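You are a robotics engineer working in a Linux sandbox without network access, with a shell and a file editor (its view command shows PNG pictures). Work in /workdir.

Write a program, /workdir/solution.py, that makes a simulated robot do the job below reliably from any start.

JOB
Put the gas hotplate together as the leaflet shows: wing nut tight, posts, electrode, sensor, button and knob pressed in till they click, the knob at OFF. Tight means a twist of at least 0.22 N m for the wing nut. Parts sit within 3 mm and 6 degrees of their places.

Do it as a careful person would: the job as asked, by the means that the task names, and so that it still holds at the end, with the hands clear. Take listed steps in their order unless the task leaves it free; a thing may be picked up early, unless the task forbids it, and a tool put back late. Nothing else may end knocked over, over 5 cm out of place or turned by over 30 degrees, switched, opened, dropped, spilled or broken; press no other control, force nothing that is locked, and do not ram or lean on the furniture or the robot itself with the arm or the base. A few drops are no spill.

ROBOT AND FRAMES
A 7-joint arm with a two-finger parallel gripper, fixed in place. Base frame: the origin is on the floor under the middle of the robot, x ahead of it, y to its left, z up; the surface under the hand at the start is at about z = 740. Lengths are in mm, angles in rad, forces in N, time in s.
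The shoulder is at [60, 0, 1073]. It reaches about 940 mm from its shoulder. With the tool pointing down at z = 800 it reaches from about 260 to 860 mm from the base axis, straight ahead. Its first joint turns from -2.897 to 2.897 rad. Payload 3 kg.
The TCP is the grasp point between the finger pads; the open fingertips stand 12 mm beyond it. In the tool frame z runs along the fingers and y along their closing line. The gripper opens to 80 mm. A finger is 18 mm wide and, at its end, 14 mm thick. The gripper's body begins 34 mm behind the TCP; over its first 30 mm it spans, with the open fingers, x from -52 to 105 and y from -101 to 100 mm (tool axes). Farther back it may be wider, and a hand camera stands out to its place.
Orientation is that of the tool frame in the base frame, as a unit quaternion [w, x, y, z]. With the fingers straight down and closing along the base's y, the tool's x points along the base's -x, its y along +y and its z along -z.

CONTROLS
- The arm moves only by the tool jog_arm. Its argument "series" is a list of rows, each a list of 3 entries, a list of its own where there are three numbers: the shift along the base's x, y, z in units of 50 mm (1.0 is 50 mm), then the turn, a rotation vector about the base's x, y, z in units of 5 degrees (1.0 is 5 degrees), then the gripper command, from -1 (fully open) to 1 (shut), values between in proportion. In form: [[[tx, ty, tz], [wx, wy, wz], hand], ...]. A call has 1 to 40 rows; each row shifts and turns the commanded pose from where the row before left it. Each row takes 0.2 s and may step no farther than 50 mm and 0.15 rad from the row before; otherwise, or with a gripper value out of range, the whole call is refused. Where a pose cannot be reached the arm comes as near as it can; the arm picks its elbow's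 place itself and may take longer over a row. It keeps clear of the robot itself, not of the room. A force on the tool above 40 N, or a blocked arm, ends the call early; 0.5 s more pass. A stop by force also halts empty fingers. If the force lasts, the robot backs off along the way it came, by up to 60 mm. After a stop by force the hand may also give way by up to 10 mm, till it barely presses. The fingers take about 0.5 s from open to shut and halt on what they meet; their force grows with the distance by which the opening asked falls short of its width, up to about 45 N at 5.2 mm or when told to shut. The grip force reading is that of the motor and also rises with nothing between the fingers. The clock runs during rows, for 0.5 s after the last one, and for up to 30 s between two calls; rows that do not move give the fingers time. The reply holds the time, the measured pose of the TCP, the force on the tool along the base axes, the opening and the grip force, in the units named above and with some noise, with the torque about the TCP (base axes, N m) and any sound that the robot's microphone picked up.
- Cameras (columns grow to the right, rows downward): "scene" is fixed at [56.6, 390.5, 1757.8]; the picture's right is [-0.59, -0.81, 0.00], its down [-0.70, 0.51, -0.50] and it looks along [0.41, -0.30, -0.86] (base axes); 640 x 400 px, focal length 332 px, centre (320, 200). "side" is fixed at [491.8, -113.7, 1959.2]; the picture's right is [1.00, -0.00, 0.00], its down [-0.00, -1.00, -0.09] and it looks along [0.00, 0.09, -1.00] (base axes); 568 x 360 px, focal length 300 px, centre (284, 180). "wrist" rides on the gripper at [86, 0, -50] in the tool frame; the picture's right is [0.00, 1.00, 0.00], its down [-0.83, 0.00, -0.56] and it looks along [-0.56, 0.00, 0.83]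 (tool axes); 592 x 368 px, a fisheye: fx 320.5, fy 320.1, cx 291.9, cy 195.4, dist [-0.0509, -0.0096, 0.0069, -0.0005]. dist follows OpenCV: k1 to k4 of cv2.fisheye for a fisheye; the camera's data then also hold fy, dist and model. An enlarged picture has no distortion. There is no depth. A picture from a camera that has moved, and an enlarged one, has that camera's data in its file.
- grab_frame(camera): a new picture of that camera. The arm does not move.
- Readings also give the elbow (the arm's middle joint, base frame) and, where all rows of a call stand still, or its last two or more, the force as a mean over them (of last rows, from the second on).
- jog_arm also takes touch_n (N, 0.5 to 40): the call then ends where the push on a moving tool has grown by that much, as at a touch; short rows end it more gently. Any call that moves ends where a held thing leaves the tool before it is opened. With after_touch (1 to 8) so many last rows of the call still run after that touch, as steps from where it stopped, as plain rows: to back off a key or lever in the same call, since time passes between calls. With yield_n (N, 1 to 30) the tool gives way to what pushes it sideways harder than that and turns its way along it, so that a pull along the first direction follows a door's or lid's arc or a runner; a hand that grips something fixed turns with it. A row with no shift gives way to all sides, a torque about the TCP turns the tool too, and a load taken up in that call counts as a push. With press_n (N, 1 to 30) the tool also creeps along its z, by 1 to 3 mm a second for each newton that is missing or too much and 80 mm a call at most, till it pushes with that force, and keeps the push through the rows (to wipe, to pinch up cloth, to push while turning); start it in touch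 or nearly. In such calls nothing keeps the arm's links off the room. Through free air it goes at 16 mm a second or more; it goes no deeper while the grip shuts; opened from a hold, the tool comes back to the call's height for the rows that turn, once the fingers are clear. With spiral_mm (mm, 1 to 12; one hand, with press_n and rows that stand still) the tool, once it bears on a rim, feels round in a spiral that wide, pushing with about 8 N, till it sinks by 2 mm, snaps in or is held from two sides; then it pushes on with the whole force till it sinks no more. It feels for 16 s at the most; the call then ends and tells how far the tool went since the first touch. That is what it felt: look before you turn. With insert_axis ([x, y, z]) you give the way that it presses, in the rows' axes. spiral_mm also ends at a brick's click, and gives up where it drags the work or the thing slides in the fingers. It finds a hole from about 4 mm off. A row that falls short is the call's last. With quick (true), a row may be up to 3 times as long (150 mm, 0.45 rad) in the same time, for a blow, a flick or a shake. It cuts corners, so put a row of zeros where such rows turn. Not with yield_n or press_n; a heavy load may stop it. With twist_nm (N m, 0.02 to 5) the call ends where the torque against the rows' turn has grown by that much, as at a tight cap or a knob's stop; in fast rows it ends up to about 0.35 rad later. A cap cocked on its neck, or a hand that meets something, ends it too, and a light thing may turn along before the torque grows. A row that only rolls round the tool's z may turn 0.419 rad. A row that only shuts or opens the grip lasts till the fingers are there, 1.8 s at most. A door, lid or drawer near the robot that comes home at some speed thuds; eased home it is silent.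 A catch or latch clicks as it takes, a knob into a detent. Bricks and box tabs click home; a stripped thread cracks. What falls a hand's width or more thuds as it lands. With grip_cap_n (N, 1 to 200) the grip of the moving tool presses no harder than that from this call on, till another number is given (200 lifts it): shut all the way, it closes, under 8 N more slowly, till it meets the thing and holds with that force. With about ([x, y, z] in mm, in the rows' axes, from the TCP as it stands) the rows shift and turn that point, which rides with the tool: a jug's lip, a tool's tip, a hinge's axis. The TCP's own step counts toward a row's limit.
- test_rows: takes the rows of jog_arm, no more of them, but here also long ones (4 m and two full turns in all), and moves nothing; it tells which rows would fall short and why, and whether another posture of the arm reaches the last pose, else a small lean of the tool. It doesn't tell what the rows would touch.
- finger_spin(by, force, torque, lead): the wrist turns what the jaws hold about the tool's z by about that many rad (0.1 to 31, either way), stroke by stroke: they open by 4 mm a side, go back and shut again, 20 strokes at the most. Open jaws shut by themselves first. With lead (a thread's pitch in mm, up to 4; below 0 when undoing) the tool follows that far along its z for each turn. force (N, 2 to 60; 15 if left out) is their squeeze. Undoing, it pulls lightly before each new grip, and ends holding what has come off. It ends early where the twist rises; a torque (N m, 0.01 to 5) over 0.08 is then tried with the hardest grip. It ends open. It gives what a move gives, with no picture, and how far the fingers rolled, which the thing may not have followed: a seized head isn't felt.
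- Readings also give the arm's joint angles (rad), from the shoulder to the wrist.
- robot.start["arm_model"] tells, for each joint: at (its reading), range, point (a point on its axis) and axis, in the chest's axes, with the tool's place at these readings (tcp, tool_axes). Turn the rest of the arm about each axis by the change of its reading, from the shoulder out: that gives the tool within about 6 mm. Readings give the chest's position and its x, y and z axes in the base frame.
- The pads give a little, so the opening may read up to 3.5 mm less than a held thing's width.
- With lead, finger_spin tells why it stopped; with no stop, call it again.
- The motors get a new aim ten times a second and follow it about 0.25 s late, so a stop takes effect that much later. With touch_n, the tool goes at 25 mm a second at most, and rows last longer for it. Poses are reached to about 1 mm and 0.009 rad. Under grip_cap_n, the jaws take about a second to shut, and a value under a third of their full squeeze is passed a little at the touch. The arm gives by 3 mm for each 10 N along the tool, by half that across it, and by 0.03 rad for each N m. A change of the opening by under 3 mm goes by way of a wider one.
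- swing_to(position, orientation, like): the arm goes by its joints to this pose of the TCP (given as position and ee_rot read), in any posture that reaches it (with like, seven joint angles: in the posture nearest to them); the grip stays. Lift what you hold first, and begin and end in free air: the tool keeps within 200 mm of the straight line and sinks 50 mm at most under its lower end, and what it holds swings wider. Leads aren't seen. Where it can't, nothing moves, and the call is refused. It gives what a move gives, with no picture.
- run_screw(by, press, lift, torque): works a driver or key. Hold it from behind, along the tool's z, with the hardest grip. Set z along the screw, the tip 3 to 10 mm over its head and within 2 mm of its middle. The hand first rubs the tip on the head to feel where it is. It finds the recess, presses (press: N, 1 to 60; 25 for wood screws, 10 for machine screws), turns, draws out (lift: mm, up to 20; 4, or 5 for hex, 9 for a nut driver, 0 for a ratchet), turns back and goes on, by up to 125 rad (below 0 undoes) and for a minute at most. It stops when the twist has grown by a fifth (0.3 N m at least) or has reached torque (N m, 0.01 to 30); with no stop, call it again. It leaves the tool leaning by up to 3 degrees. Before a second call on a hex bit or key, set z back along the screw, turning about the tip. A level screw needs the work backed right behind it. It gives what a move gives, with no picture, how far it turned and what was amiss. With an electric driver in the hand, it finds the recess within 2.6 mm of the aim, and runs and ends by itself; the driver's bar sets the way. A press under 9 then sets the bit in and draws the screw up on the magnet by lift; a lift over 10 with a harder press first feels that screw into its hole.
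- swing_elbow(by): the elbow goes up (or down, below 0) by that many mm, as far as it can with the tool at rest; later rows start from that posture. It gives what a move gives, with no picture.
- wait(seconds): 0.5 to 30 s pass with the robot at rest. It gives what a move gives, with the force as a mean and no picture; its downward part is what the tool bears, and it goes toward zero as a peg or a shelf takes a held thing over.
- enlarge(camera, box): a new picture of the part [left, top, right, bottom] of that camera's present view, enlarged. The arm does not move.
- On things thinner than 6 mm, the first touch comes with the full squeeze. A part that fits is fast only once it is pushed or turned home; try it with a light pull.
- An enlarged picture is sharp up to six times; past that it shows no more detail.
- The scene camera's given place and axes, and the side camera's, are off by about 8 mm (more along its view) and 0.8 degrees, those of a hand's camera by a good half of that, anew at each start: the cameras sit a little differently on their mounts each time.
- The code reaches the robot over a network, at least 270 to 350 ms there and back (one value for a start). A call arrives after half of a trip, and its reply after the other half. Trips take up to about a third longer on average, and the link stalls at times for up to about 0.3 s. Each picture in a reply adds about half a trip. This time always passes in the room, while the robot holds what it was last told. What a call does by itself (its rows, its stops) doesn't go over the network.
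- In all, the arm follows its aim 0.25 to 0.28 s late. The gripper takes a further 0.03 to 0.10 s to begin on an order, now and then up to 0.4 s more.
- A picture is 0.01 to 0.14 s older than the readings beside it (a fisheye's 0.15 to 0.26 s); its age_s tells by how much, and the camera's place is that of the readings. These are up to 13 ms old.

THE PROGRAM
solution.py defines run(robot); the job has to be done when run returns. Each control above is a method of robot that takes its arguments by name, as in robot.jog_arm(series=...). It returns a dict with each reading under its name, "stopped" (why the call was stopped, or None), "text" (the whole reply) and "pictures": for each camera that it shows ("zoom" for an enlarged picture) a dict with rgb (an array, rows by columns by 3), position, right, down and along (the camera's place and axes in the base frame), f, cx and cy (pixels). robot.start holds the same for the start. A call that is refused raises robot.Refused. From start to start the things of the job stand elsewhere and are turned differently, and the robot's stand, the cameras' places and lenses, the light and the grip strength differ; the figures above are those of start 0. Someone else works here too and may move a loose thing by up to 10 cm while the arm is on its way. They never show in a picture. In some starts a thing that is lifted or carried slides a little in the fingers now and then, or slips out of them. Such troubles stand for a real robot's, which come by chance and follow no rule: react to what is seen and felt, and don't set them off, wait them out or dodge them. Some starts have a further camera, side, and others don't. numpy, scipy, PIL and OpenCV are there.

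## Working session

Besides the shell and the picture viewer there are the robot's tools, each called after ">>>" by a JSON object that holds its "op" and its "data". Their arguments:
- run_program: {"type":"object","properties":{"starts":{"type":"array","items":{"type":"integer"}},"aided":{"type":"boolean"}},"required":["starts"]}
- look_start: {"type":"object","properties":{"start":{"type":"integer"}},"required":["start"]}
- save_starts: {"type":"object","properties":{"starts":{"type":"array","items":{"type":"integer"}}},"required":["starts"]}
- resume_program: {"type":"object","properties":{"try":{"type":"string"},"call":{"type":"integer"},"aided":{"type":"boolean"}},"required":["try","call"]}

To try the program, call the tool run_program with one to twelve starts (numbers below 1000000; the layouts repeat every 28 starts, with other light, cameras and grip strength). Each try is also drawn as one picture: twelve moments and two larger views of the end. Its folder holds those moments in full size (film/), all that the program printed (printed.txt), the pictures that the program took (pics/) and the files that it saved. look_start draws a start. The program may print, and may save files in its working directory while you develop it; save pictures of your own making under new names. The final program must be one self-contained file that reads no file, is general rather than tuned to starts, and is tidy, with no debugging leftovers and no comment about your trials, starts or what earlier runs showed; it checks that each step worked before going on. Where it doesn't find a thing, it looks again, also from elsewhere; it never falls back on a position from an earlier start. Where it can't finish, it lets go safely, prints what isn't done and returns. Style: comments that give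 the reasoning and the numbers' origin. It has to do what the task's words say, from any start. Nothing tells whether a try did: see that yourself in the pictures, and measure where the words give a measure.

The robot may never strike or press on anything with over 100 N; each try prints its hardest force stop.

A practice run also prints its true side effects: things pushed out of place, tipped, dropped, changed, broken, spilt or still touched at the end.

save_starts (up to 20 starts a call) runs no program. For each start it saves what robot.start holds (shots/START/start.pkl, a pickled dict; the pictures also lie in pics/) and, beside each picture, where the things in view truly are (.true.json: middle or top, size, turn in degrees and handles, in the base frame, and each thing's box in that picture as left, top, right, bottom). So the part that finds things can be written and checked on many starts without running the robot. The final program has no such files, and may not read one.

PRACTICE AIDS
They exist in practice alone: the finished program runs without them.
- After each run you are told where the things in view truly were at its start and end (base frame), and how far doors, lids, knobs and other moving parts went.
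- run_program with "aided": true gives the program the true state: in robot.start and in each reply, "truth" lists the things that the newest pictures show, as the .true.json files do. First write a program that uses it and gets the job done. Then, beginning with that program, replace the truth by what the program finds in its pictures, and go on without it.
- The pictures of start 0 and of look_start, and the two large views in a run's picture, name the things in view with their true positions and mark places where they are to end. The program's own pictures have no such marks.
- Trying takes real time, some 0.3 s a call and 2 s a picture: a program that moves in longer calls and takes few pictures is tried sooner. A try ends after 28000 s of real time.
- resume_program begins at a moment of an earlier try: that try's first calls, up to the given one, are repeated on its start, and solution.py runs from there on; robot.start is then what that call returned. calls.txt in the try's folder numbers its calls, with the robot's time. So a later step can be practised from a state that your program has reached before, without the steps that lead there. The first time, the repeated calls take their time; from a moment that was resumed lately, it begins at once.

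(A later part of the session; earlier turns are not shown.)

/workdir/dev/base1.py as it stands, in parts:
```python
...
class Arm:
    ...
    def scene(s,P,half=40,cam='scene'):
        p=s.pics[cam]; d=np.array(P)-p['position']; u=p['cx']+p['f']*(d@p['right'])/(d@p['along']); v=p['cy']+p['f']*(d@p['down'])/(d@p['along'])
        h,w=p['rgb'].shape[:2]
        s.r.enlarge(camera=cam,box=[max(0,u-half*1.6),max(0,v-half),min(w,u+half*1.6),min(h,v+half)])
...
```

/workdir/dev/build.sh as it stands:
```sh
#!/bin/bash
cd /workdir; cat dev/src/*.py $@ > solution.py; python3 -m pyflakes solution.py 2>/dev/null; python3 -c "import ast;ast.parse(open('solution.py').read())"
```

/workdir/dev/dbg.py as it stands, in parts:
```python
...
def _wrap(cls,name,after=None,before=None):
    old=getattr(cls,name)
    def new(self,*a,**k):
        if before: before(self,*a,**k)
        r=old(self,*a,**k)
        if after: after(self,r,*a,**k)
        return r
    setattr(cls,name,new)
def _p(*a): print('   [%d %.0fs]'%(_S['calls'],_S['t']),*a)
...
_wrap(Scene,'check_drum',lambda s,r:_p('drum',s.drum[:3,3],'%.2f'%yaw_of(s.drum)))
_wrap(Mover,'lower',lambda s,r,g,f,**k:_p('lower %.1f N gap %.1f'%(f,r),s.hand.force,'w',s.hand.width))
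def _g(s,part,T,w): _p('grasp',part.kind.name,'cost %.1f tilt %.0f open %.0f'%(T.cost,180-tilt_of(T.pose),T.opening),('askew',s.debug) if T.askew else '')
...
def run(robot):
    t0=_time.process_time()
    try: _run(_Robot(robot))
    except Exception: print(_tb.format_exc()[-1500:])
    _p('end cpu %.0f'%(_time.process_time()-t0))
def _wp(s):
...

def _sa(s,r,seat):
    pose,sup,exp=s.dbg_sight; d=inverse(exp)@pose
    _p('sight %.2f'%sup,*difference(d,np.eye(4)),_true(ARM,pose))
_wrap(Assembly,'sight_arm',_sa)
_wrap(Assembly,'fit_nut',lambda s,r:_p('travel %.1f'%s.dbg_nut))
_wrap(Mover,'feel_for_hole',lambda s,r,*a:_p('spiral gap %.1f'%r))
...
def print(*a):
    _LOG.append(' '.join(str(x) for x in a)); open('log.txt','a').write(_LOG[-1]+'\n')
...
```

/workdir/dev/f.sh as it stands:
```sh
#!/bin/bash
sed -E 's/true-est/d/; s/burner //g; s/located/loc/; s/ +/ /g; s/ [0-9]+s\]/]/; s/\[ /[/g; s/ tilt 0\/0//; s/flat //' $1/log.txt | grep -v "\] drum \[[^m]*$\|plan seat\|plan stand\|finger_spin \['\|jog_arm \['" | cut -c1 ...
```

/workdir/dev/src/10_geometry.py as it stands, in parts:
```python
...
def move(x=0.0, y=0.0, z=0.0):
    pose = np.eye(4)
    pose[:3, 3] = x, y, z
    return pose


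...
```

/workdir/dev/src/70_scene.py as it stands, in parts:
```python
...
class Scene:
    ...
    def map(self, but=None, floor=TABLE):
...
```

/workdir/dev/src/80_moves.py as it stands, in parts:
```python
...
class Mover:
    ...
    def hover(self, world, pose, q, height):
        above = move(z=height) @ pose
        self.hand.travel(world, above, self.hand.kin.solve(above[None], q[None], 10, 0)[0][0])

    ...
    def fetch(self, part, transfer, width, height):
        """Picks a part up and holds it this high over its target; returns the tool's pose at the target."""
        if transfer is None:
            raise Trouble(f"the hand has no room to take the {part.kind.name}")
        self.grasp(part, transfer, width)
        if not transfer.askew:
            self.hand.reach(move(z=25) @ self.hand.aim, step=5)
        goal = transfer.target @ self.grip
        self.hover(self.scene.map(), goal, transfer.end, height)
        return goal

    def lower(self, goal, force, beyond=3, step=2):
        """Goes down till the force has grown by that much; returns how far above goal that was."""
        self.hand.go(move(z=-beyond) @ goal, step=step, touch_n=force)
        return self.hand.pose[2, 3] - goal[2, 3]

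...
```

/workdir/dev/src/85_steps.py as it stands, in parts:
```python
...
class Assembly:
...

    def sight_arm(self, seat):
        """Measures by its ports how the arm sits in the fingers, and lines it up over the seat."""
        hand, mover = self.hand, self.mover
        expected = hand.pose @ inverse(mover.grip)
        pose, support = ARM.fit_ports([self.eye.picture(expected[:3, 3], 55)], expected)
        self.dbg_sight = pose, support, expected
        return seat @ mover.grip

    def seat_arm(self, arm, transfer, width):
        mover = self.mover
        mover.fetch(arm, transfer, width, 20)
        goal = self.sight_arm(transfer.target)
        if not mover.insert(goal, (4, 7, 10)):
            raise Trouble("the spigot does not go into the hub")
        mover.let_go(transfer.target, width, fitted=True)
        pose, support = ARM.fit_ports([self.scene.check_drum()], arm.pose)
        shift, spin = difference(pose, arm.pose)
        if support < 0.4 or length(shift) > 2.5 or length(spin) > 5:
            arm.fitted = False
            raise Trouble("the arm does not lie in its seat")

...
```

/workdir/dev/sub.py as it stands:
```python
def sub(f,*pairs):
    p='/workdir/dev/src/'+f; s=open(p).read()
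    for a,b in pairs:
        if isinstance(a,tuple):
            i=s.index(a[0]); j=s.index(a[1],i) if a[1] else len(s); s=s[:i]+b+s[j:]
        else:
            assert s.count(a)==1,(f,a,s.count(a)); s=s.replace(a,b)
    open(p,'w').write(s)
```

```bash
cd /workdir; dev/f.sh runs/031_start5 210 | awk '/\[8[0-9]\]/{p=1} p' | head -22; echo; dev/f.sh runs/031_start10 230 | awk '/\[10[0-9]\]/{p=1} p' | head -8;  dev/f.sh runs/031_start10 230 | tail -24; echo; dev/f.sh runs/031_start8 230 | awk '/\[20[0-9]\]/{p=1} p' | head -32
```

```text
 [81] in hand d [-0.3 -0.1 0.4] yaw 75.0/76 w 58.5
 [82] lower 4.0 N gap 0.2 [0.3 -0.4 -1.7] w 58.5
hub: done
 [88] search arm 20 0
 [90] search arm 130 0
 [110] stock flet[211 219] late[44 375] rack[-29 -391] nsor[-119 -398] rode[-74 -395] post[-29 -391] post[16 -388] post[61 -385] tray[-17 -232] over[-150 491] knob[-237 501] tton[-234 86] nut[-171 345] arm[150 
 [114] loc arm [-204. -253. 6.] roll 180 True d [-0. -0.7 -0.5] yaw -13.0/-13 tilt 180/180
 [114] grasp arm cost 4.3 tilt 24 open 39 
 [119] held w 13.2
 [123] heard: thud
 [123] jog_arm STOPPED stopped in row 6: the force on the tool passed its limit at 44 N (the readings are from after the stop); the commanded pose is now the measured one
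arm 1: the part slipped out of the fingers
 [123] DROP arm hand [13. 368. 125.] from [-210. -243. 17.]
 [125] now [(array([12., -204., 21.]), 13), (array([7., 371., 62.]), 90)]
 [131] loc arm [-83. -229. 27.] roll 0 False d [-1. -0.7 0.4] yaw -47.0/-47
 [131] grasp arm cost 0.5 tilt 0 open 26 
 [136] held w 13.2
 [141] in hand d [0. -0.3 0.8] yaw -44.0/-45 w 13.2
 [142] sight 0.88 [-0.1 0.4 0.6] [-0.1 -0.4 0.7] d [-0.2 -0.6 0.2] yaw -44.0/-44
 [143] lower 4.0 N gap 7.0 [-1.3 -1.1 0.2] w 13.2
 [144] lower 7.0 N gap 6.5 [-1.2 -0.1 -0.4] w 13.2
 [145] lower 10.0 N gap 6.2 [-1.4 0.1 1.2] w 13.2

 [104] loc arm [-103. -135. 8.] roll 180 False d [-0.4 0.5 -1.9] yaw -43.0/-43 tilt 180/180
 [104] plan bed
 [104] grasp arm cost 13.2 tilt 26 open 67 ('askew', (array([-12.4, 56.5, -25.8, -4.4, 0.1, 1.6, 67.2, -0.5]), np.float64(5.228265911336992), np.float64(1.0065497583091276), np.int64(47)))
 [112] held w 13.4
 [114] swing_to STOPPED the force on the tool passed its limit at 47 N (the readings are from after the stop); the commanded pose is now the measured one
arm 2: the part slipped out of the fingers
 [114] DROP arm hand [28. 117. 133.] from [-117. -134. 21.]
 [116] now [(array([67., 40., 29.]), 90), (array([-88., -260., 22.]), 0)]
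arm 4: done
 [252] loc arm [148. -282. 6.] roll 180 True d [0.2 0.1 -0.5] yaw -4.0/-4 tilt 180/180
 [252] plan bed
 [252] grasp arm cost 8.3 tilt 24 open 39 
 [258] held w 13.3
 [263] in hand d [-0.6 -0. 0.3] yaw 62.0/62 tilt 180/180 w 13.2
 [264] lower 1.5 N gap -1.2 [0.8 0. -0.6] w 13.2
 [270] loc arm [5. 405. 20.] roll 180 True d [-0.1 1.4 -1.5] yaw 62.0/62 tilt 180/180
 [270] grasp arm cost 3.3 tilt 0 open 39 
 [275] held w 12.8
 [280] in hand d [-0.6 -1.1 1.5] yaw 105.0/-155 tilt 90/90 w 12.8
 [281] lower 1.5 N gap -2.0 [-0.7 -0.5 0. ] w 12.8
 [283] grasp arm cost 3.2 tilt 75 open 39 
 [291] held w 13.1
 [296] in hand d [2.9 -12.5 6.3] yaw 104.0/105 tilt 13/0 w 13.1
 [297] sight 0.25 [-0.6 -0.1 0.5] [0. 1.5 -0.4] d [2.5 -11.8 5.7] yaw 104.0/104 tilt 13/2
 [298] lower 4.0 N gap 12.6 [0.1 0.9 0.6] w 13.0
 [299] lower 7.0 N gap 12.2 [-0.3 -0.3 -0.9] w 13.0
 [300] lower 10.0 N gap 6.2 [-0.3 0.4 -0.7] w 13.0
 [301] spiral gap 4.4
arm 5: the arm does not lie in its seat
 [311] search arm 20 0
 [313] search arm 130 0
 [333] stock flet[212 283] late[4 406] rack[-5 -345] nsor[-95 -345] rode[-50 -345] post[-5 -345] post[40 -345] post[85 -345] tray[-19 -232] over[-167 468] knob[-245 444] tton[-248 1] nut[-199 356]

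 [208] loc arm [6. -415. 7.] roll 270 True d [-0.5 1.2 0. ] yaw 149.0/149 tilt 90/90
 [208] plan bed
 [208] grasp arm cost 9.1 tilt 0 open 57 ('askew', (array([-24.8, -26.3, 0.2, 0. , 0. , 6.6, 57. , -0.9]), np.float64(1.4099304843734741), np.float64(1.119856870312718), np.int64(116)))
 [215] held w 12.2
 [218] jog_arm STOPPED stopped in row 3: the held thing left the tool; the commanded pose is now the measured one
arm 5: the part slipped out of the fingers
 [218] DROP arm hand [10. 409. 44.] from [27. -428. 19.]
 [220] now [(array([-13., 401., 21.]), 90)]
 [226] loc arm [129. -251. 7.] roll 270 True d [-0.7 0.3 0. ] yaw -152.0/-152 tilt 90/90
 [226] plan bed
 [226] grasp arm cost 6.7 tilt 0 open 38 
 [232] held w 12.3
 [237] in hand d [-0.8 -1. 0.3] yaw -96.0/-96 tilt 89/90 w 12.3
 [238] lower 1.5 N gap 12.7 [-1.4 -0.1 0.7] w 12.3
 [244] loc arm [-11. 404. 33.] roll 270 False d [-0.2 1.2 1.2] yaw -95.0/-95 tilt 90/90
 [244] plan bed
 [244] grasp arm cost 5.2 tilt 0 open 38 
 [249] held w 12.0
 [253] in hand d [-0.8 0.6 0.4] yaw -96.0/-96 tilt 90/90 w 12.0
 [254] lower 1.5 N gap 11.7 [-0.6 -0.5 -0.5] w 12.0
 [260] loc arm [-15. 407. 33.] roll 270 False d [-0.9 1.3 1.1] yaw -96.0/-95 tilt 90/90
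 [260] plan bed
 [260] grasp arm cost 5.2 tilt 0 open 38 
 [265] held w 12.2
 [269] in hand d [-0.2 1.1 0.8] yaw -95.0/-95 tilt 90/90 w 12.2
 [270] lower 1.5 N gap 11.9 [0.1 0.5 -0.8] w 12.2
 [276] loc arm [-15. 408. 33.] roll 270 False d [-0.4 1. 1.4] yaw -95.0/-95 tilt 90/90
 [276] plan bed
 [276] grasp arm cost 5.2 tilt 1 open 38 
 [281] held w 12.4
 [285] in hand d [-1. 0.7 1.1] yaw -96.0/-96 tilt 90/90 w 12.4
 [286] lower 1.5 N gap 11.8 [-0.4 0. -0.6] w 12.4
```

```bash
cd /workdir; cat > /tmp/v.py <<'E'
from PIL import Image
import glob,json,numpy as np
out=[]
for n in (3,4,5,10,11):
    fs=sorted(glob.glob(f'/workdir/runs/031_start{n}/pics/*.png'))
    for a,b in zip(fs,fs[1:]):
        if a.endswith('wrist.png') and b.endswith('zoom.png') and int(b.split('/')[-1][:3])-int(a.split('/')[-1][:3])==1: out.append((a,b))
print(len(out),[o[0][19:] for o in out])
import sys
sel=[out[k] for k in eval(sys.argv[1])]
W=Image.new('RGB',(1200,900))
for k,(a,b) in enumerate(sel): W.paste(Image.open(a).convert('RGB').crop((170,0,415,368)).resize((200,300)),(k%3*400,k//3*300)); W.paste(Image.open(b).convert('RGB').resize((200,200)),(k%3*400+200,k//3*300))
W.save('/tmp/a.png')
E
python3 /tmp/v.py "[0,1,4,9,13,14,19,20,25]"
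```

```text
26 ['tart3/pics/102_wrist.png', 'tart3/pics/144_wrist.png', 'tart3/pics/167_wrist.png', 'tart3/pics/210_wrist.png', 'tart3/pics/272_wrist.png', 'tart3/pics/311_wrist.png', 'tart4/pics/083_wrist.png', 'tart4/pics/125_wrist.png', 'tart4/pics/169_wrist.png', 'tart4/pics/218_wrist.png', 'tart4/pics/266_wrist.png', 'tart4/pics/327_wrist.png', 'tart5/pics/167_wrist.png', 'tart5/pics/214_wrist.png', 'tart5/pics/326_wrist.png', 'tart10/pics/115_wrist.png', 'tart10/pics/160_wrist.png', 'tart10/pics/218_wrist.png', 'tart10/pics/280_wrist.png', 'tart10/pics/338_wrist.png', 'tart11/pics/100_wrist.png', 'tart11/pics/155_wrist.png', 'tart11/pics/195_wrist.png', 'tart11/pics/238_wrist.png', 'tart11/pics/298_wrist.png', 'tart11/pics/335_wrist.png']
```

View /tmp/a.png

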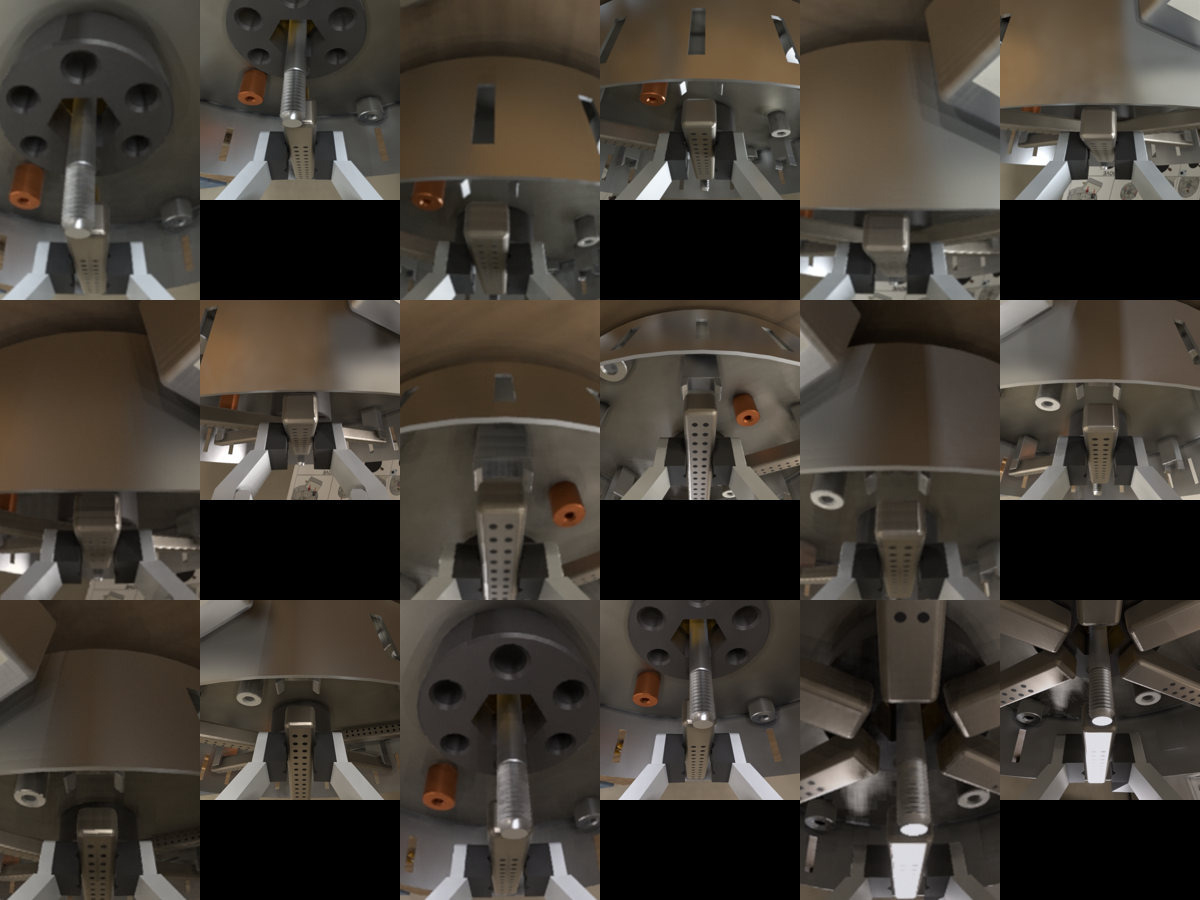

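```bash
cd /workdir
python3 - <<'E'
exec(open('/workdir/dev/sub.py').read())
sub('85_steps.py',
(("    def sight_arm(self","    def seat_arm"),""),
("""        mover.fetch(arm, transfer, width, 20)
        goal = self.sight_arm(transfer.target)
""","""        goal = mover.fetch(arm, transfer, width, 40)  # high enough to clear the stud, should it have slid
"""))
sub('80_moves.py',
("""        goal = transfer.target @ self.grip
        self.hover(self.scene.map(), goal, transfer.end, height)
        return goal
""","""        goal = transfer.target @ self.grip
        # The part may have slid down in the fingers, so the last 25 mm go by touch.
        self.hover(self.scene.map(), goal, transfer.end, height + 25)
        self.lower(move(z=height) @ goal, 3, beyond=0, step=5)
        return goal
"""))
s=open('dev/dbg.py').read()
i=s.index('def _sa('); j=s.index("_wrap(Assembly,'fit_nut'"); s=s[:i]+s[j:]
s=s.replace("_p('end cpu %.0f'%(_time.process_time()-t0))","import resource; _p('end cpu %.0f mem %d'%(_time.process_time()-t0,resource.getrusage(0).ru_maxrss/1000))")
s=s.replace("_wrap(Mover,'lower',lambda s,r,g,f,**k:_p(","_wrap(Mover,'lower',lambda s,r,g,f,**k:(k.get('step')!=5 or r>1.5) and _p(")
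open('dev/dbg.py','w').write(s)
open('dev/late.py','w').write('''
_ls=leaflet_steps
def leaflet_steps(job): return [s for s in _ls(job) if not s[0].startswith(('burner','cover','wing'))]
''')
E
dev/build.sh dev/dbg.py dev/late.py
```

```text
(no output)
```

>>> {"op": "run_program", "data": {"starts": [0,1,5,12], "aided": true}}

```text
start 0: the program ran to its end; ended at 2396 s after 925 calls; force stops 0; side effects: none; picture: runs/032_start0/film.png
truly, at the start (base frame, mm): gas hotplate drum middle [583.0, -110.0, 784.0], turned -91.0 degrees; burner hub middle [386.0, 81.0, 754.0], turned -75.0 degrees; burner arm middle [395.0, -299.0, 747.0], turned 166.0 degrees; burner arm middle [626.0, -528.0, 747.0], turned 130.0 degrees; burner arm middle [798.0, -392.0, 747.0], turned -167.0 degrees; burner arm middle [352.0, -146.0, 747.0], turned 62.0 degrees; burner arm middle [587.0, -309.0, 762.0], turned -119.0 degrees; burner arm middle [736.0, -325.0, 751.0], turned 5.0 degrees; burner cover middle [393.0, 428.0, 745.0], turned -42.0 degrees; crepe plate middle [624.0, 279.0, 752.0], turned -93.0 degrees; wing nut middle [394.0, 238.0, 749.0], turned -71.0 degrees; plate post middle [565.0, -444.0, 788.0], turned -94.0 degrees; plate post middle [609.0, -448.0, 788.0], turned -94.0 degrees; plate post middle [654.0, -451.0, 788.0], turned -94.0 degrees; spark electrode middle [520.0, -441.0, 776.0], turned -94.0 degrees; flame sensor middle [475.0, -438.0, 776.0], turned -94.0 degrees
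truly, at the end (base frame, mm): gas hotplate drum middle [584.0, -113.0, 784.0], turned -92.0 degrees; burner hub middle [623.0, -114.0, 776.0], turned -90.0 degrees; burner arm middle [395.0, -299.0, 747.0], turned 166.0 degrees; burner arm middle [626.0, -528.0, 747.0], turned 130.0 degrees; burner arm middle [798.0, -392.0, 747.0], turned -167.0 degrees; burner arm middle [352.0, -146.0, 747.0], turned 62.0 degrees; burner arm middle [587.0, -309.0, 762.0], turned -119.0 degrees; burner arm middle [736.0, -325.0, 751.0], turned 5.0 degrees; burner cover middle [393.0, 428.0, 745.0], turned -42.0 degrees; crepe plate middle [621.0, -111.0, 840.0], turned -90.0 degrees; wing nut middle [394.0, 238.0, 749.0], turned -71.0 degrees; plate post middle [741.0, -118.0, 802.0], turned -96.0 degrees; plate post middle [561.0, -214.0, 802.0], turned -65.0 degrees; plate post middle [654.0, -452.0, 788.0], turned -83.0 degrees; gas knob middle [425.0, 326.0, 751.0], turned 32.0 degrees; red spark button middle [449.0, -143.0, 809.0], turned -92.0 degrees
['!!! GAVE UP post', '!!! GAVE UP knob', '!!! GAVE UP plate'] drops 2 troubles 20    [925 2396s] end cpu 1102 mem 231

start 1: the program ran to its end; ended at 634 s after 319 calls; force stops 0; side effects: none; picture: runs/032_start1/film.png
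truly, at the start (base frame, mm): gas hotplate drum middle [485.0, -259.0, 784.0], turned -135.0 degrees; burner hub middle [518.0, 68.0, 754.0], turned 142.0 degrees; burner arm middle [276.0, -347.0, 759.0], turned 35.0 degrees; burner arm middle [294.0, -445.0, 762.0], turned -96.0 degrees; burner arm middle [388.0, -663.0, 747.0], turned -11.0 degrees; burner arm middle [497.0, -543.0, 747.0], turned 78.0 degrees; burner arm middle [371.0, -493.0, 762.0], turned -136.0 degrees; burner arm middle [402.0, -524.0, 762.0], turned -136.0 degrees; burner cover middle [775.0, 264.0, 745.0], turned -136.0 degrees; crepe plate middle [795.0, -31.0, 752.0], turned -142.0 degrees; wing nut middle [617.0, 115.0, 749.0], turned -153.0 degrees; plate post middle [201.0, -539.0, 788.0], turned -153.0 degrees; plate post middle [221.0, -579.0, 788.0], turned -153.0 degrees; plate post middle [242.0, -619.0, 788.0], turned -153.0 degrees; spark electrode middle [180.0, -499.0, 776.0], turned -153.0 degrees; flame sensor middle [159.0, -459.0, 776.0], turned -153.0 degrees
truly, at the end (base frame, mm): gas hotplate drum middle [485.0, -259.0, 784.0], turned -135.0 degrees; burner hub middle [512.0, -287.0, 776.0], turned 105.0 degrees; burner arm middle [276.0, -347.0, 759.0], turned 35.0 degrees; burner arm middle [294.0, -445.0, 762.0], turned -96.0 degrees; burner arm middle [388.0, -663.0, 747.0], turned -11.0 degrees; burner arm middle [497.0, -543.0, 747.0], turned 78.0 degrees; burner arm middle [371.0, -493.0, 762.0], turned -136.0 degrees; burner arm middle [402.0, -524.0, 762.0], turned -136.0 degrees; burner cover middle [775.0, 264.0, 745.0], turned -136.0 degrees; crepe plate middle [514.0, -288.0, 844.0], turned -136.0 degrees; wing nut middle [617.0, 115.0, 749.0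], turned -153.0 degrees; gas knob middle [663.0, 169.0, 751.0], turned 26.0 degrees; red spark button middle [366.0, -189.0, 808.0], turned 140.0 degrees; burner arm rest middle [326.0, -445.0, 750.0], turned 134.0 degrees; hotplate leaflet middle [943.0, -299.0, 873.0], turned -133.0 degrees
['!!! GAVE UP knob'] drops 0 troubles 7    [319 634s] end cpu 110 mem 219

start 5: the program ran to its end; ended at 1459 s after 708 calls; force stops 2, the hardest at 40 N; side effects: none; picture: runs/032_start5/film.png
truly, at the start (base frame, mm): gas hotplate drum middle [507.0, 379.0, 784.0], turned -45.0 degrees; burner hub middle [233.0, 434.0, 754.0], turned 100.0 degrees; burner arm middle [571.0, 84.0, 751.0], turned -13.0 degrees; burner arm middle [638.0, 187.0, 762.0], turned -47.0 degrees; burner arm middle [671.0, 217.0, 762.0], turned -47.0 degrees; burner arm middle [688.0, 273.0, 761.0], turned -35.0 degrees; burner arm middle [852.0, 322.0, 747.0], turned -88.0 degrees; burner arm middle [780.0, 375.0, 752.0], turned 51.0 degrees; burner cover middle [80.0, 646.0, 745.0], turned -41.0 degrees; crepe plate middle [296.0, 702.0, 752.0], turned -44.0 degrees; wing nut middle [166.0, 528.0, 749.0], turned 98.0 degrees; plate post middle [791.0, 112.0, 788.0], turned -40.0 degrees; plate post middle [820.0, 146.0, 788.0], turned -40.0 degrees; plate post middle [849.0, 181.0, 788.0], turned -40.0 degrees; spark electrode middle [763.0, 77.0, 776.0], turned -40.0 degrees; flame sensor middle [734.0, 43.0, 776.0], turned -40.0 degrees
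truly, at the end (base frame, mm): gas hotplate drum middle [507.0, 380.0, 784.0], turned -45.0 degrees; burner hub middle [535.0, 407.0, 776.0], turned 75.0 degrees; burner arm middle [571.0, 84.0, 751.0], turned -13.0 degrees; burner arm middle [638.0, 187.0, 762.0], turned -47.0 degrees; burner arm middle [671.0, 217.0, 762.0], turned -47.0 degrees; burner arm middle [688.0, 273.0, 761.0], turned -35.0 degrees; burner arm middle [852.0, 322.0, 747.0], turned -88.0 degrees; burner arm middle [780.0, 375.0, 752.0], turned 51.0 degrees; burner cover middle [80.0, 646.0, 745.0], turned -41.0 degrees; crepe plate middle [534.0, 406.0, 844.0], turned -45.0 degrees; wing nut middle [166.0, 528.0, 749.0], turned 98.0 degrees; plate post middle [618.0, 490.0, 802.0], turned -39.0 degrees; plate post middle [565.0, 293.0, 802.0], turned -85.0 degrees; plate post middle [420.0, 437.0, 802.0], turned -70.0 degrees; spark electrode middle [483.0, 356.0, 796.0], turned -11.0 degrees; flame sensor middle [604.0, 388.0, 796.0], turned -10.0 degrees
['!!! GAVE UP plate'] drops 1 troubles 9    [708 1459s] end cpu 191 mem 220

start 12: the program ran to its end; ended at 584 s after 309 calls; force stops 0; side effects: none; picture: runs/032_start12/film.png
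truly, at the start (base frame, mm): gas hotplate drum middle [594.0, 105.0, 784.0], turned -89.0 degrees; burner hub middle [446.0, 335.0, 754.0], turned -94.0 degrees; burner arm middle [645.0, -96.0, 762.0], turned -83.0 degrees; burner arm middle [423.0, -246.0, 747.0], turned 87.0 degrees; burner arm middle [681.0, -311.0, 747.0], turned 152.0 degrees; burner arm middle [564.0, -107.0, 762.0], turned -20.0 degrees; burner arm middle [806.0, -108.0, 747.0], turned -82.0 degrees; burner arm middle [581.0, -339.0, 747.0], turned -118.0 degrees; burner cover middle [395.0, 684.0, 745.0], turned -115.0 degrees; crepe plate middle [639.0, 497.0, 752.0], turned -94.0 degrees; wing nut middle [402.0, 484.0, 749.0], turned 169.0 degrees; plate post middle [645.0, -233.0, 788.0], turned -85.0 degrees; plate post middle [690.0, -229.0, 788.0], turned -85.0 degrees; plate post middle [735.0, -225.0, 788.0], turned -85.0 degrees; spark electrode middle [601.0, -237.0, 776.0], turned -85.0 degrees; flame sensor middle [556.0, -241.0, 776.0], turned -85.0 degrees
truly, at the end (base frame, mm): gas hotplate drum middle [594.0, 105.0, 784.0], turned -90.0 degrees; burner arm middle [645.0, -96.0, 762.0], turned -83.0 degrees; burner arm middle [423.0, -246.0, 747.0], turned 87.0 degrees; burner arm middle [681.0, -311.0, 747.0], turned 152.0 degrees; burner arm middle [564.0, -107.0, 762.0], turned -20.0 degrees; burner arm middle [806.0, -108.0, 747.0], turned -82.0 degrees; burner arm middle [581.0, -339.0, 747.0], turned -118.0 degrees; burner cover middle [395.0, 684.0, 745.0], turned -115.0 degrees; crepe plate middle [633.0, 106.0, 844.0], turned -90.0 degrees; wing nut middle [402.0, 484.0, 749.0], turned 169.0 degrees; plate post middle [750.0, 106.0, 802.0], turned 35.0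 degrees; plate post middle [574.0, 3.0, 802.0], turned -85.0 degrees; plate post middle [572.0, 207.0, 802.0], turned -25.0 degrees; gas knob middle [370.0, 591.0, 751.0], turned 75.0 degrees; red spark button middle [459.0, 69.0, 808.0], turned 91.0 degrees; burner arm rest middle [595.0, -120.0, 750.0], turned 180.0 degrees
['!!! GAVE UP knob'] drops 0 troubles 7    [309 584s] end cpu 89 mem 219
```

```bash
cd /workdir; dev/f.sh runs/032_start12 200 | awk '/loc button/{p=1} p' | grep -v "grasp" | awk '!/knob/ || k++<3' ; echo; dev/f.sh runs/032_start5 200 | grep -A7 "DROP" | head -24;  dev/f.sh runs/032_start5 200 | awk '/loc button/{p=1} p' | grep -v "\] plate d\|grasp\|held w" | head -40
```

```text
 [154] loc button [-246. 96. 11.] no truth
 [159] held w 18.0
 [164] in hand no truth w 18.0
 [165] lower 5.0 N gap 6.8 [-0.8 -1.6 1.5] w 18.0
 [166] lower 8.0 N gap 6.3 [-2. -3.4 2.8] w 18.0
 [167] lower 10.0 N gap 0.4 [-1.3 -3. 3. ] w 18.0
 [168] heard: snap
button: done
 [173] loc knob [-260. 485. 19.] no truth
knob: the fingers missed the knob
 [184] loc knob [-260. 485. 19.] no truth
 [239] loc plate [9. 391. 11.] d [-0. 0.3 0. ] yaw -94.0/86
 [244] held w 22.2
 [247] plate d [0.3 0.3 -0.1] yaw -94.0/-94 [0.8 0.1 -0.3] [0.03, -0.04, 0.02] w 22.2 [([594.0, 105.0, 784.0], -90.0, 0)]
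 [250] plate d [-0.2 -0.1 0.4] yaw -94.0/-94 tilt 5/5 [0.9 1.4 -6. ] [0.02, 0.02, -0.12] w 22.2 [([594.0, 105.0, 784.0], -90.0, 0)]
 [253] plate d [0.5 0.4 0.7] yaw -94.0/-94 tilt 14/14 [-0.5 0.3 -6.3] [-0.06, -0.1, -0.05] w 22.2 [([594.0, 105.0, 784.0], -90.0, 0)]
 [256] plate d [-0.2 0.8 0.5] yaw -92.0/-92 tilt 21/21 [0.2 -1.1 -3.4] [0.2, -0.03, 0.07] w 22.2 [([594.0, 105.0, 784.0], -90.0, 0)]
 [259] plate d [-0.1 0.6 0.8] yaw -90.0/-90 tilt 28/28 [-0.7 0. -5.2] [0.16, -0.01, -0.02] w 22.2 [([594.0, 105.0, 784.0], -90.0, 0)]
 [262] plate d [-0. 1.2 1.5] yaw -90.0/-90 tilt 36/36 [-1.6 0.4 -6.1] [0.15, 0.11, 0.17] w 22.2 [([594.0, 105.0, 784.0], -90.0, 0)]
 [265] plate d [-0.3 1.3 0.9] yaw -90.0/-90 tilt 35/36 [-0.5 0.7 -6.2] [0.1, 0.0, 0.0] w 22.2 [([594.0, 105.0, 784.0], -90.0, 0)]
 [268] plate d [-0.4 -0.6 -1.5] yaw -90.0/-90 tilt 31/30 [0.6 3.1 -5.5] [-0.3, 0.35, -0.13] w 22.2 [([594.0, 105.0, 784.0], -90.0, 0)]
 [271] plate d [-0.1 0.4 -1.5] yaw -90.0/-90 tilt 24/23 [0.2 2.3 -3.5] [-0.07, 0.41, -0.22] w 22.2 [([594.0, 105.0, 784.0], -90.0, 0)]
 [274] plate d [0.7 -0. -1.3] yaw -90.0/-90 tilt 17/16 [0.6 2.7 -3.6] [-0.22, 0.42, -0.06] w 22.2 [([594.0, 105.0, 784.0], -90.0, 0)]
 [277] plate d [0.5 0.2 -1.8] yaw -90.0/-90 tilt 10/9 [-1. 2.3 -2.5] [-0.07, 0.51, -0.04] w 22.2 [([594.0, 105.0, 784.0], -90.0, 0)]
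 [280] plate d [-0.4 -0. -2.1] yaw -90.0/-90 tilt 10/9 [-0.4 3.6 -3.1] [0.21, 0.37, -0.24] w 22.2 [([594.0, 105.0, 784.0], -90.0, 0)]
 [283] plate d [0.6 0. -2.2] yaw -90.0/-90 tilt 5/4 [0.3 1.3 -3.6] [0.05, 0.43, 0.02] w 22.2 [([594.0, 105.0, 784.0], -90.0, 0)]
 [286] plate d [0.7 0. -1.5] yaw -90.0/-90 tilt 1/0 [0.6 1.5 -2.4] [0.0, 0.1, -0.06] w 22.2 [([594.0, 105.0, 784.0], -90.0, 0)]
 [290] check plate (array([-0.3, -1. , 0. ]), array([-0. , -0. , 1.1])) panel [0.3 0.2 0. ] 0.8713705637160236 d [0.2 -0.8 -1.2] yaw -90.0/-91
 [294] lower 2.0 N gap -1.7 [-0.5 -0.6 -0.2] w 0.1
 [300] lower 2.0 N gap -1.7 [0.1 1. 0.1] w 0.1
 [306] lower 2.0 N gap -1.7 [-0.2 -0.2 0.9] w 0.1
plate: done
 [309] end cpu 89 mem 219

 [44] DROP hub hand [-192. 234. 57.] from [-192. 234. 31.]
 [46] now [(array([-192., 233., 14.]), 0)]
 [69] stock flet[211 219] late[43 375] rack[-29 -391] rode[-74 -394] post[-29 -391] post[16 -387] post[61 -384] tray[-17 -231] hub[-191 232] over[-149 489] knob[-235 499] tton[-233 87] nut[-172 345] a
 [71] loc hub [-191. 233. 28.] d [-0.5 -0.5 -0. ] yaw 100.0/101
 [71] grasp hub cost 4.4 tilt 0 open 80 
 [76] held w 58.2
 [81] in hand d [-0.1 -0.4 -0. ] yaw 75.0/76 w 58.2
 [82] lower 4.0 N gap -0.0 [0.4 -0.6 -0.7] w 58.2
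 [208] loc button [-233. 87. 10.] no truth
 [218] in hand no truth w 18.0
 [219] lower 5.0 N gap 5.2 [-0.5 -0.4 1.7] w 18.0
 [220] lower 8.0 N gap 0.4 [-1. -1. 1.] w 18.0
 [221] lower 10.0 N gap 0.3 [-2.4 -4. 2.5] w 18.0
 [227] heard: snap
 [227] lower 10.0 N gap 1.4 [0. -0.5 2.2] w 0.0
button: done
 [233] loc knob [-234. 500. 18.] no truth
 [238] jog_arm STOPPED stopped in row 2: the force on the tool passed its limit at 40 N (the readings are from after the stop); the commanded pose is now the measured one
knob: the fingers missed the knob
 [244] loc knob [-234. 501. 18.] no truth
 [249] jog_arm STOPPED stopped in row 1: the force on the tool passed its limit at 40 N (the readings are from after the stop); the commanded pose is now the measured one
 [254] in hand no truth w 31.4
 [255] lower 5.0 N gap 14.8 [0. 0.4 1.5] w 31.4
 [256] heard: snap
 [256] jog_arm STOPPED stopped in row 7: it sank and bears again, or is held from two sides; the commanded pose is now the measured one
 [256] spiral gap 4.6
knob: done
 [262] loc plate [43. 376. 10.] d [-1.2 0.1 -0. ] yaw -44.0/140
 [313] check plate (array([0.8, -1.2, 0. ]), array([0. , -0. , 0.3])) panel [0.1 0. 0. ] 0.8509575934717872 d [0.3 -0.5 -2. ] yaw -45.0/-45
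 [317] lower 2.0 N gap -2.5 [-0.6 -0.1 -1. ] w 0.0
 [329] check plate (array([-0. , -1.1, 0. ]), array([0. , 0. , -1.2])) panel [0.4 0.4 0. ] 0.8544796422178191 d [-0.4 -0.4 -2. ] yaw -45.0/-43
 [333] lower 2.0 N gap -2.5 [0.5 -0.2 0.2] w 0.0
 [345] check plate (array([0.9, -0.9, 0. ]), array([0., -0., -0.])) panel [0.1 -0.1 0. ] 0.8499133151045765 d [0.5 -0.2 -2. ] yaw -44.0/-45
 [349] lower 2.0 N gap -2.8 [0.4 -0.4 -0.2] w 0.0
 [361] check plate (array([0.9, 0.1, 0. ]), array([0. , -0. , 0.2])) panel [-0.3 -1.1 -0. ] 0.8436669183507236 d [0.4 0.8 -2. ] yaw -45.0/-45
 [365] lower 2.0 N gap -2.6 [-0.3 -0.1 -0.1] w 0.0
plate: the plate does not settle on the posts
 [379] check plate (array([-0.2, -0.9, 0. ]), array([0. , 0. , -1.3])) panel [0.8 0.5 0. ] 0.8558367500349052 d [-0.7 -0.2 -2. ] yaw -44.0/-43
 [383] lower 2.0 N gap -2.5 [-0.7 -0.3 0.1] w 0.0
 [395] check plate (array([0.7, -0.7, 0. ]), array([0. , -0. , 0.1])) panel [0.1 -0.1 0. ] 0.8477293351722636 d [0.2 -1. -2. ] yaw -44.0/-45
 [399] lower 2.0 N gap -2.7 [-0.2 -0.6 0.2] w 0.0
 [411] check plate (array([0.4, -0.7, 0. ]), array([0. , -0. , -1.3])) panel [0.3 0.7 0. ] 0.8578966216620613 d [-0. -1. -2.] yaw -44.0/-43
 [415] lower 2.0 N gap -2.6 [-0.1 0.7 0.1] w 0.0
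 [427] check plate (array([1. , -0.3, 0. ]), array([-0. , -0. , -0.1])) panel [-0.4 0. 0. ] 0.8546868315517971 d [0.6 -0.6 -2. ] yaw -44.0/-44
 [431] lower 2.0 N gap -2.7 [-1.2 -0.3 0.9] w 0.1
plate: the plate does not settle on the posts
 [445] check plate (array([0.6, -0.3, 0. ]), array([-0., -0., 0.])) panel [-0.9 0.4 0. ] 0.8464415576675749 d [0.2 -0.6 -2. ] yaw -44.0/-45
 [449] lower 2.0 N gap -2.7 [-0.5 -0.7 -0.4] w 0.0
```

```bash
cd /workdir; dev/f.sh runs/032_start0 130 | awk '/loc plate/{exit} 1' | grep -v "grasp\|held w\|done\|heard: snap" | head -70;  dev/f.sh runs/032_start1 200 | grep "check plate\|^plate"
```

```text
 [16] drum [621.6 -110.1 739.8] -0.40 mount [1.8 -4.7 -0.2] [0.2 -0.1 -0.3] table [72.4 127.9 0.2] 0.71
 [36] stock flet[205 236] late[1 390] rack[-55 -335] nsor[-145 -330] rode[-100 -332] post[-55 -335] post[-10 -338] post[35 -340] t
 [38] loc hub [-237. 189. 28.] d [0.3 0.7 -0. ] yaw -75.0/45
hub: the hub has been moved
 [45] search hub 20 0
 [47] search hub 130 1
 [49] loc hub [-249. 283. 28.] d [-0.3 0.1 -0. ] yaw -71.0/47
 [59] in hand d [-0.1 -0.1 0.3] yaw -89.0/29 w 58.2
 [60] lower 4.0 N gap 1.8 [1.6 0.7 -1.3] w 58.2
 [65] loc electrode [-99. -332. 45.] d [0.1 0.2 0.5] yaw -94.0/-0
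electrode: the electrode has been moved
 [73] loc electrode [-99. -332. 45.] d [0. 0.2 0.5] yaw -94.0/-0
 [84] in hand d [-0.2 -0.1 0.1] yaw -79.0/14 w 11.3
 [85] lower 5.0 N gap 0.5 [1.1 0. 0.9] w 11.3
 [91] loc sensor [-144. -329. 40.] d [-0.3 0.3 0. ] yaw -94.0/-0
 [102] in hand d [0. -0.6 0.1] yaw -62.0/30 w 10.9
 [103] lower 5.0 N gap 0.5 [0.4 -0.2 0.9] w 10.9
 [109] loc post [-54. -335. 85.] d [-0.3 0.9 -0. ] yaw -94.0/-0
 [120] in hand d [-0.5 -0.2 -0.4] yaw -95.0/-0 w 15.4
 [121] lower 5.0 N gap 0.4 [0.6 -1. -1.3] w 15.3
 [127] loc post [-10. -338. 85.] d [-0.6 -0.1 -0. ] yaw -94.0/-0
 [138] in hand d [0.1 -0.6 -0.7] yaw -64.0/30 tilt 1/0 w 15.4
 [139] lower 5.0 N gap 0.5 [0.6 0.6 -1.6] w 15.4
 [145] loc post [36. -341. 85.] d [-1.2 0.1 -0. ] yaw -94.0/-0
post: the part slipped out of the fingers
 [151] DROP post hand [36. -341. 100.] from [36. -341. 77.]
 [153] now [(array([35., -341., 48.]), 1), (array([35., -342., 48.]), 0)]
 [175] stock flet[205 236] late[0 390] tray[-26 -210] over[-233 535] knob[-200 434] tton[-168 171] nut[-231 346] arm[-224 -184] ar
 [195] stock flet[205 236] late[0 389] tray[-25 -210] over[-235 533] knob[-200 433] tton[-168 171] nut[-231 345] arm[-224 -184] ar
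 [215] stock flet[205 236] late[0 390] tray[-26 -210] over[-233 535] knob[-200 434] tton[-168 171] nut[-231 346] arm[-224 -184] ar
post: no post is to be seen
 [237] stock flet[205 236] late[0 389] tray[-25 -210] over[-233 535] knob[-200 435] tton[-168 171] nut[-231 346] arm[-224 -184] ar
 [257] stock flet[205 236] late[1 390] tray[-26 -210] over[-233 535] knob[-200 434] tton[-168 171] nut[-231 346] arm[-224 -184] ar
 [277] stock flet[205 236] late[0 389] tray[-26 -210] over[-233 535] knob[-201 434] tton[-168 171] nut[-231 345] arm[-224 -184] ar
post: no post is to be seen
 [299] stock flet[205 236] late[0 390] tray[-26 -210] over[-233 534] knob[-200 434] tton[-168 171] nut[-231 346] arm[-224 -184] ar
 [319] stock flet[205 236] late[0 390] tray[-26 -210] over[-233 534] knob[-200 434] tton[-168 171] nut[-231 346] arm[-224 -184] ar
 [339] stock flet[205 236] late[1 389] tray[-26 -210] over[-233 535] knob[-201 434] tton[-168 171] nut[-231 345] arm[-225 -184] ar
post: no post is to be seen
 [361] stock flet[205 236] late[0 389] tray[-26 -210] over[-233 535] knob[-200 434] tton[-168 171] nut[-231 346] arm[-224 -184] ar
 [381] stock flet[205 236] late[0 389] tray[-25 -210] over[-232 535] knob[-200 434] tton[-168 171] nut[-231 346] arm[-224 -184] ar
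 [401] stock flet[205 236] late[0 390] tray[-26 -210] over[-233 534] knob[-200 434] tton[-168 171] nut[-231 345] arm[-224 -184] ar
post: no post is to be seen
 [423] stock flet[205 236] late[0 390] tray[-25 -210] over[-233 534] knob[-200 434] tton[-168 171] nut[-231 345] arm[-224 -184] ar
 [443] stock flet[205 236] late[0 389] tray[-25 -210] over[-234 533] knob[-200 433] tton[-168 171] nut[-231 345] arm[-224 -184] ar
 [463] stock flet[205 236] late[1 390] tray[-25 -210] over[-233 535] knob[-200 434] tton[-168 172] nut[-231 347] arm[-225 -184] ar
post: no post is to be seen
!!! GAVE UP post
 [467] loc button [-167. 171. 10.] no truth
 [478] in hand no truth w 17.9
 [479] lower 5.0 N gap 7.1 [-0.3 -1.9 1.2] w 17.9
 [480] lower 8.0 N gap 6.1 [-1.1 -2.6 1.7] w 17.9
 [481] lower 10.0 N gap 3.7 [0. -2.8 0.3] w 17.9
 [487] lower 10.0 N gap 1.8 [-0.3 1.1 0.4] w 0.0
 [493] search knob 20 0
 [495] search knob 130 1
 [497] loc knob [-200. 434. 18.] d [0.8 0.9 -0. ] yaw 32.0/-53
knob: the fingers missed the knob
 [508] loc knob [-200. 434. 18.] d [-0. 0.6 -0. ] yaw 32.0/-55
knob: the fingers missed the knob
 [519] loc knob [-199. 434. 18.] d [-0.7 0.6 -0. ] yaw 32.0/-54
knob: the fingers missed the knob
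 [530] loc knob [-199. 434. 18.] d [-0.7 0.7 -0. ] yaw 32.0/-55
knob: the fingers missed the knob
 [541] loc knob [-199. 434. 18.] d [-0.7 0.7 -0. ] yaw 32.0/-54
knob: the fingers missed the knob
 [552] loc knob [-199. 434. 18.] d [-0.3 0.8 -0. ] yaw 32.0/-54
knob: the fingers missed the knob
!!! GAVE UP knob
 [290] check plate (array([-1.8, 1.3, 0. ]), array([-0. , -0. , 1.5])) panel [0.4 0. 0. ] 0.8725156446906579 d [0.5 -0.8 -0.7] yaw -136.0/-137 tilt 1/0
 [300] check plate (array([-1.5, 1. , 0. ]), array([-0. , -0. , 0.1])) panel [0.2 0.1 -0. ] 0.8677814902322171 d [-0.2 -1.1 -1.7] yaw -136.0/-135
plate: done
```

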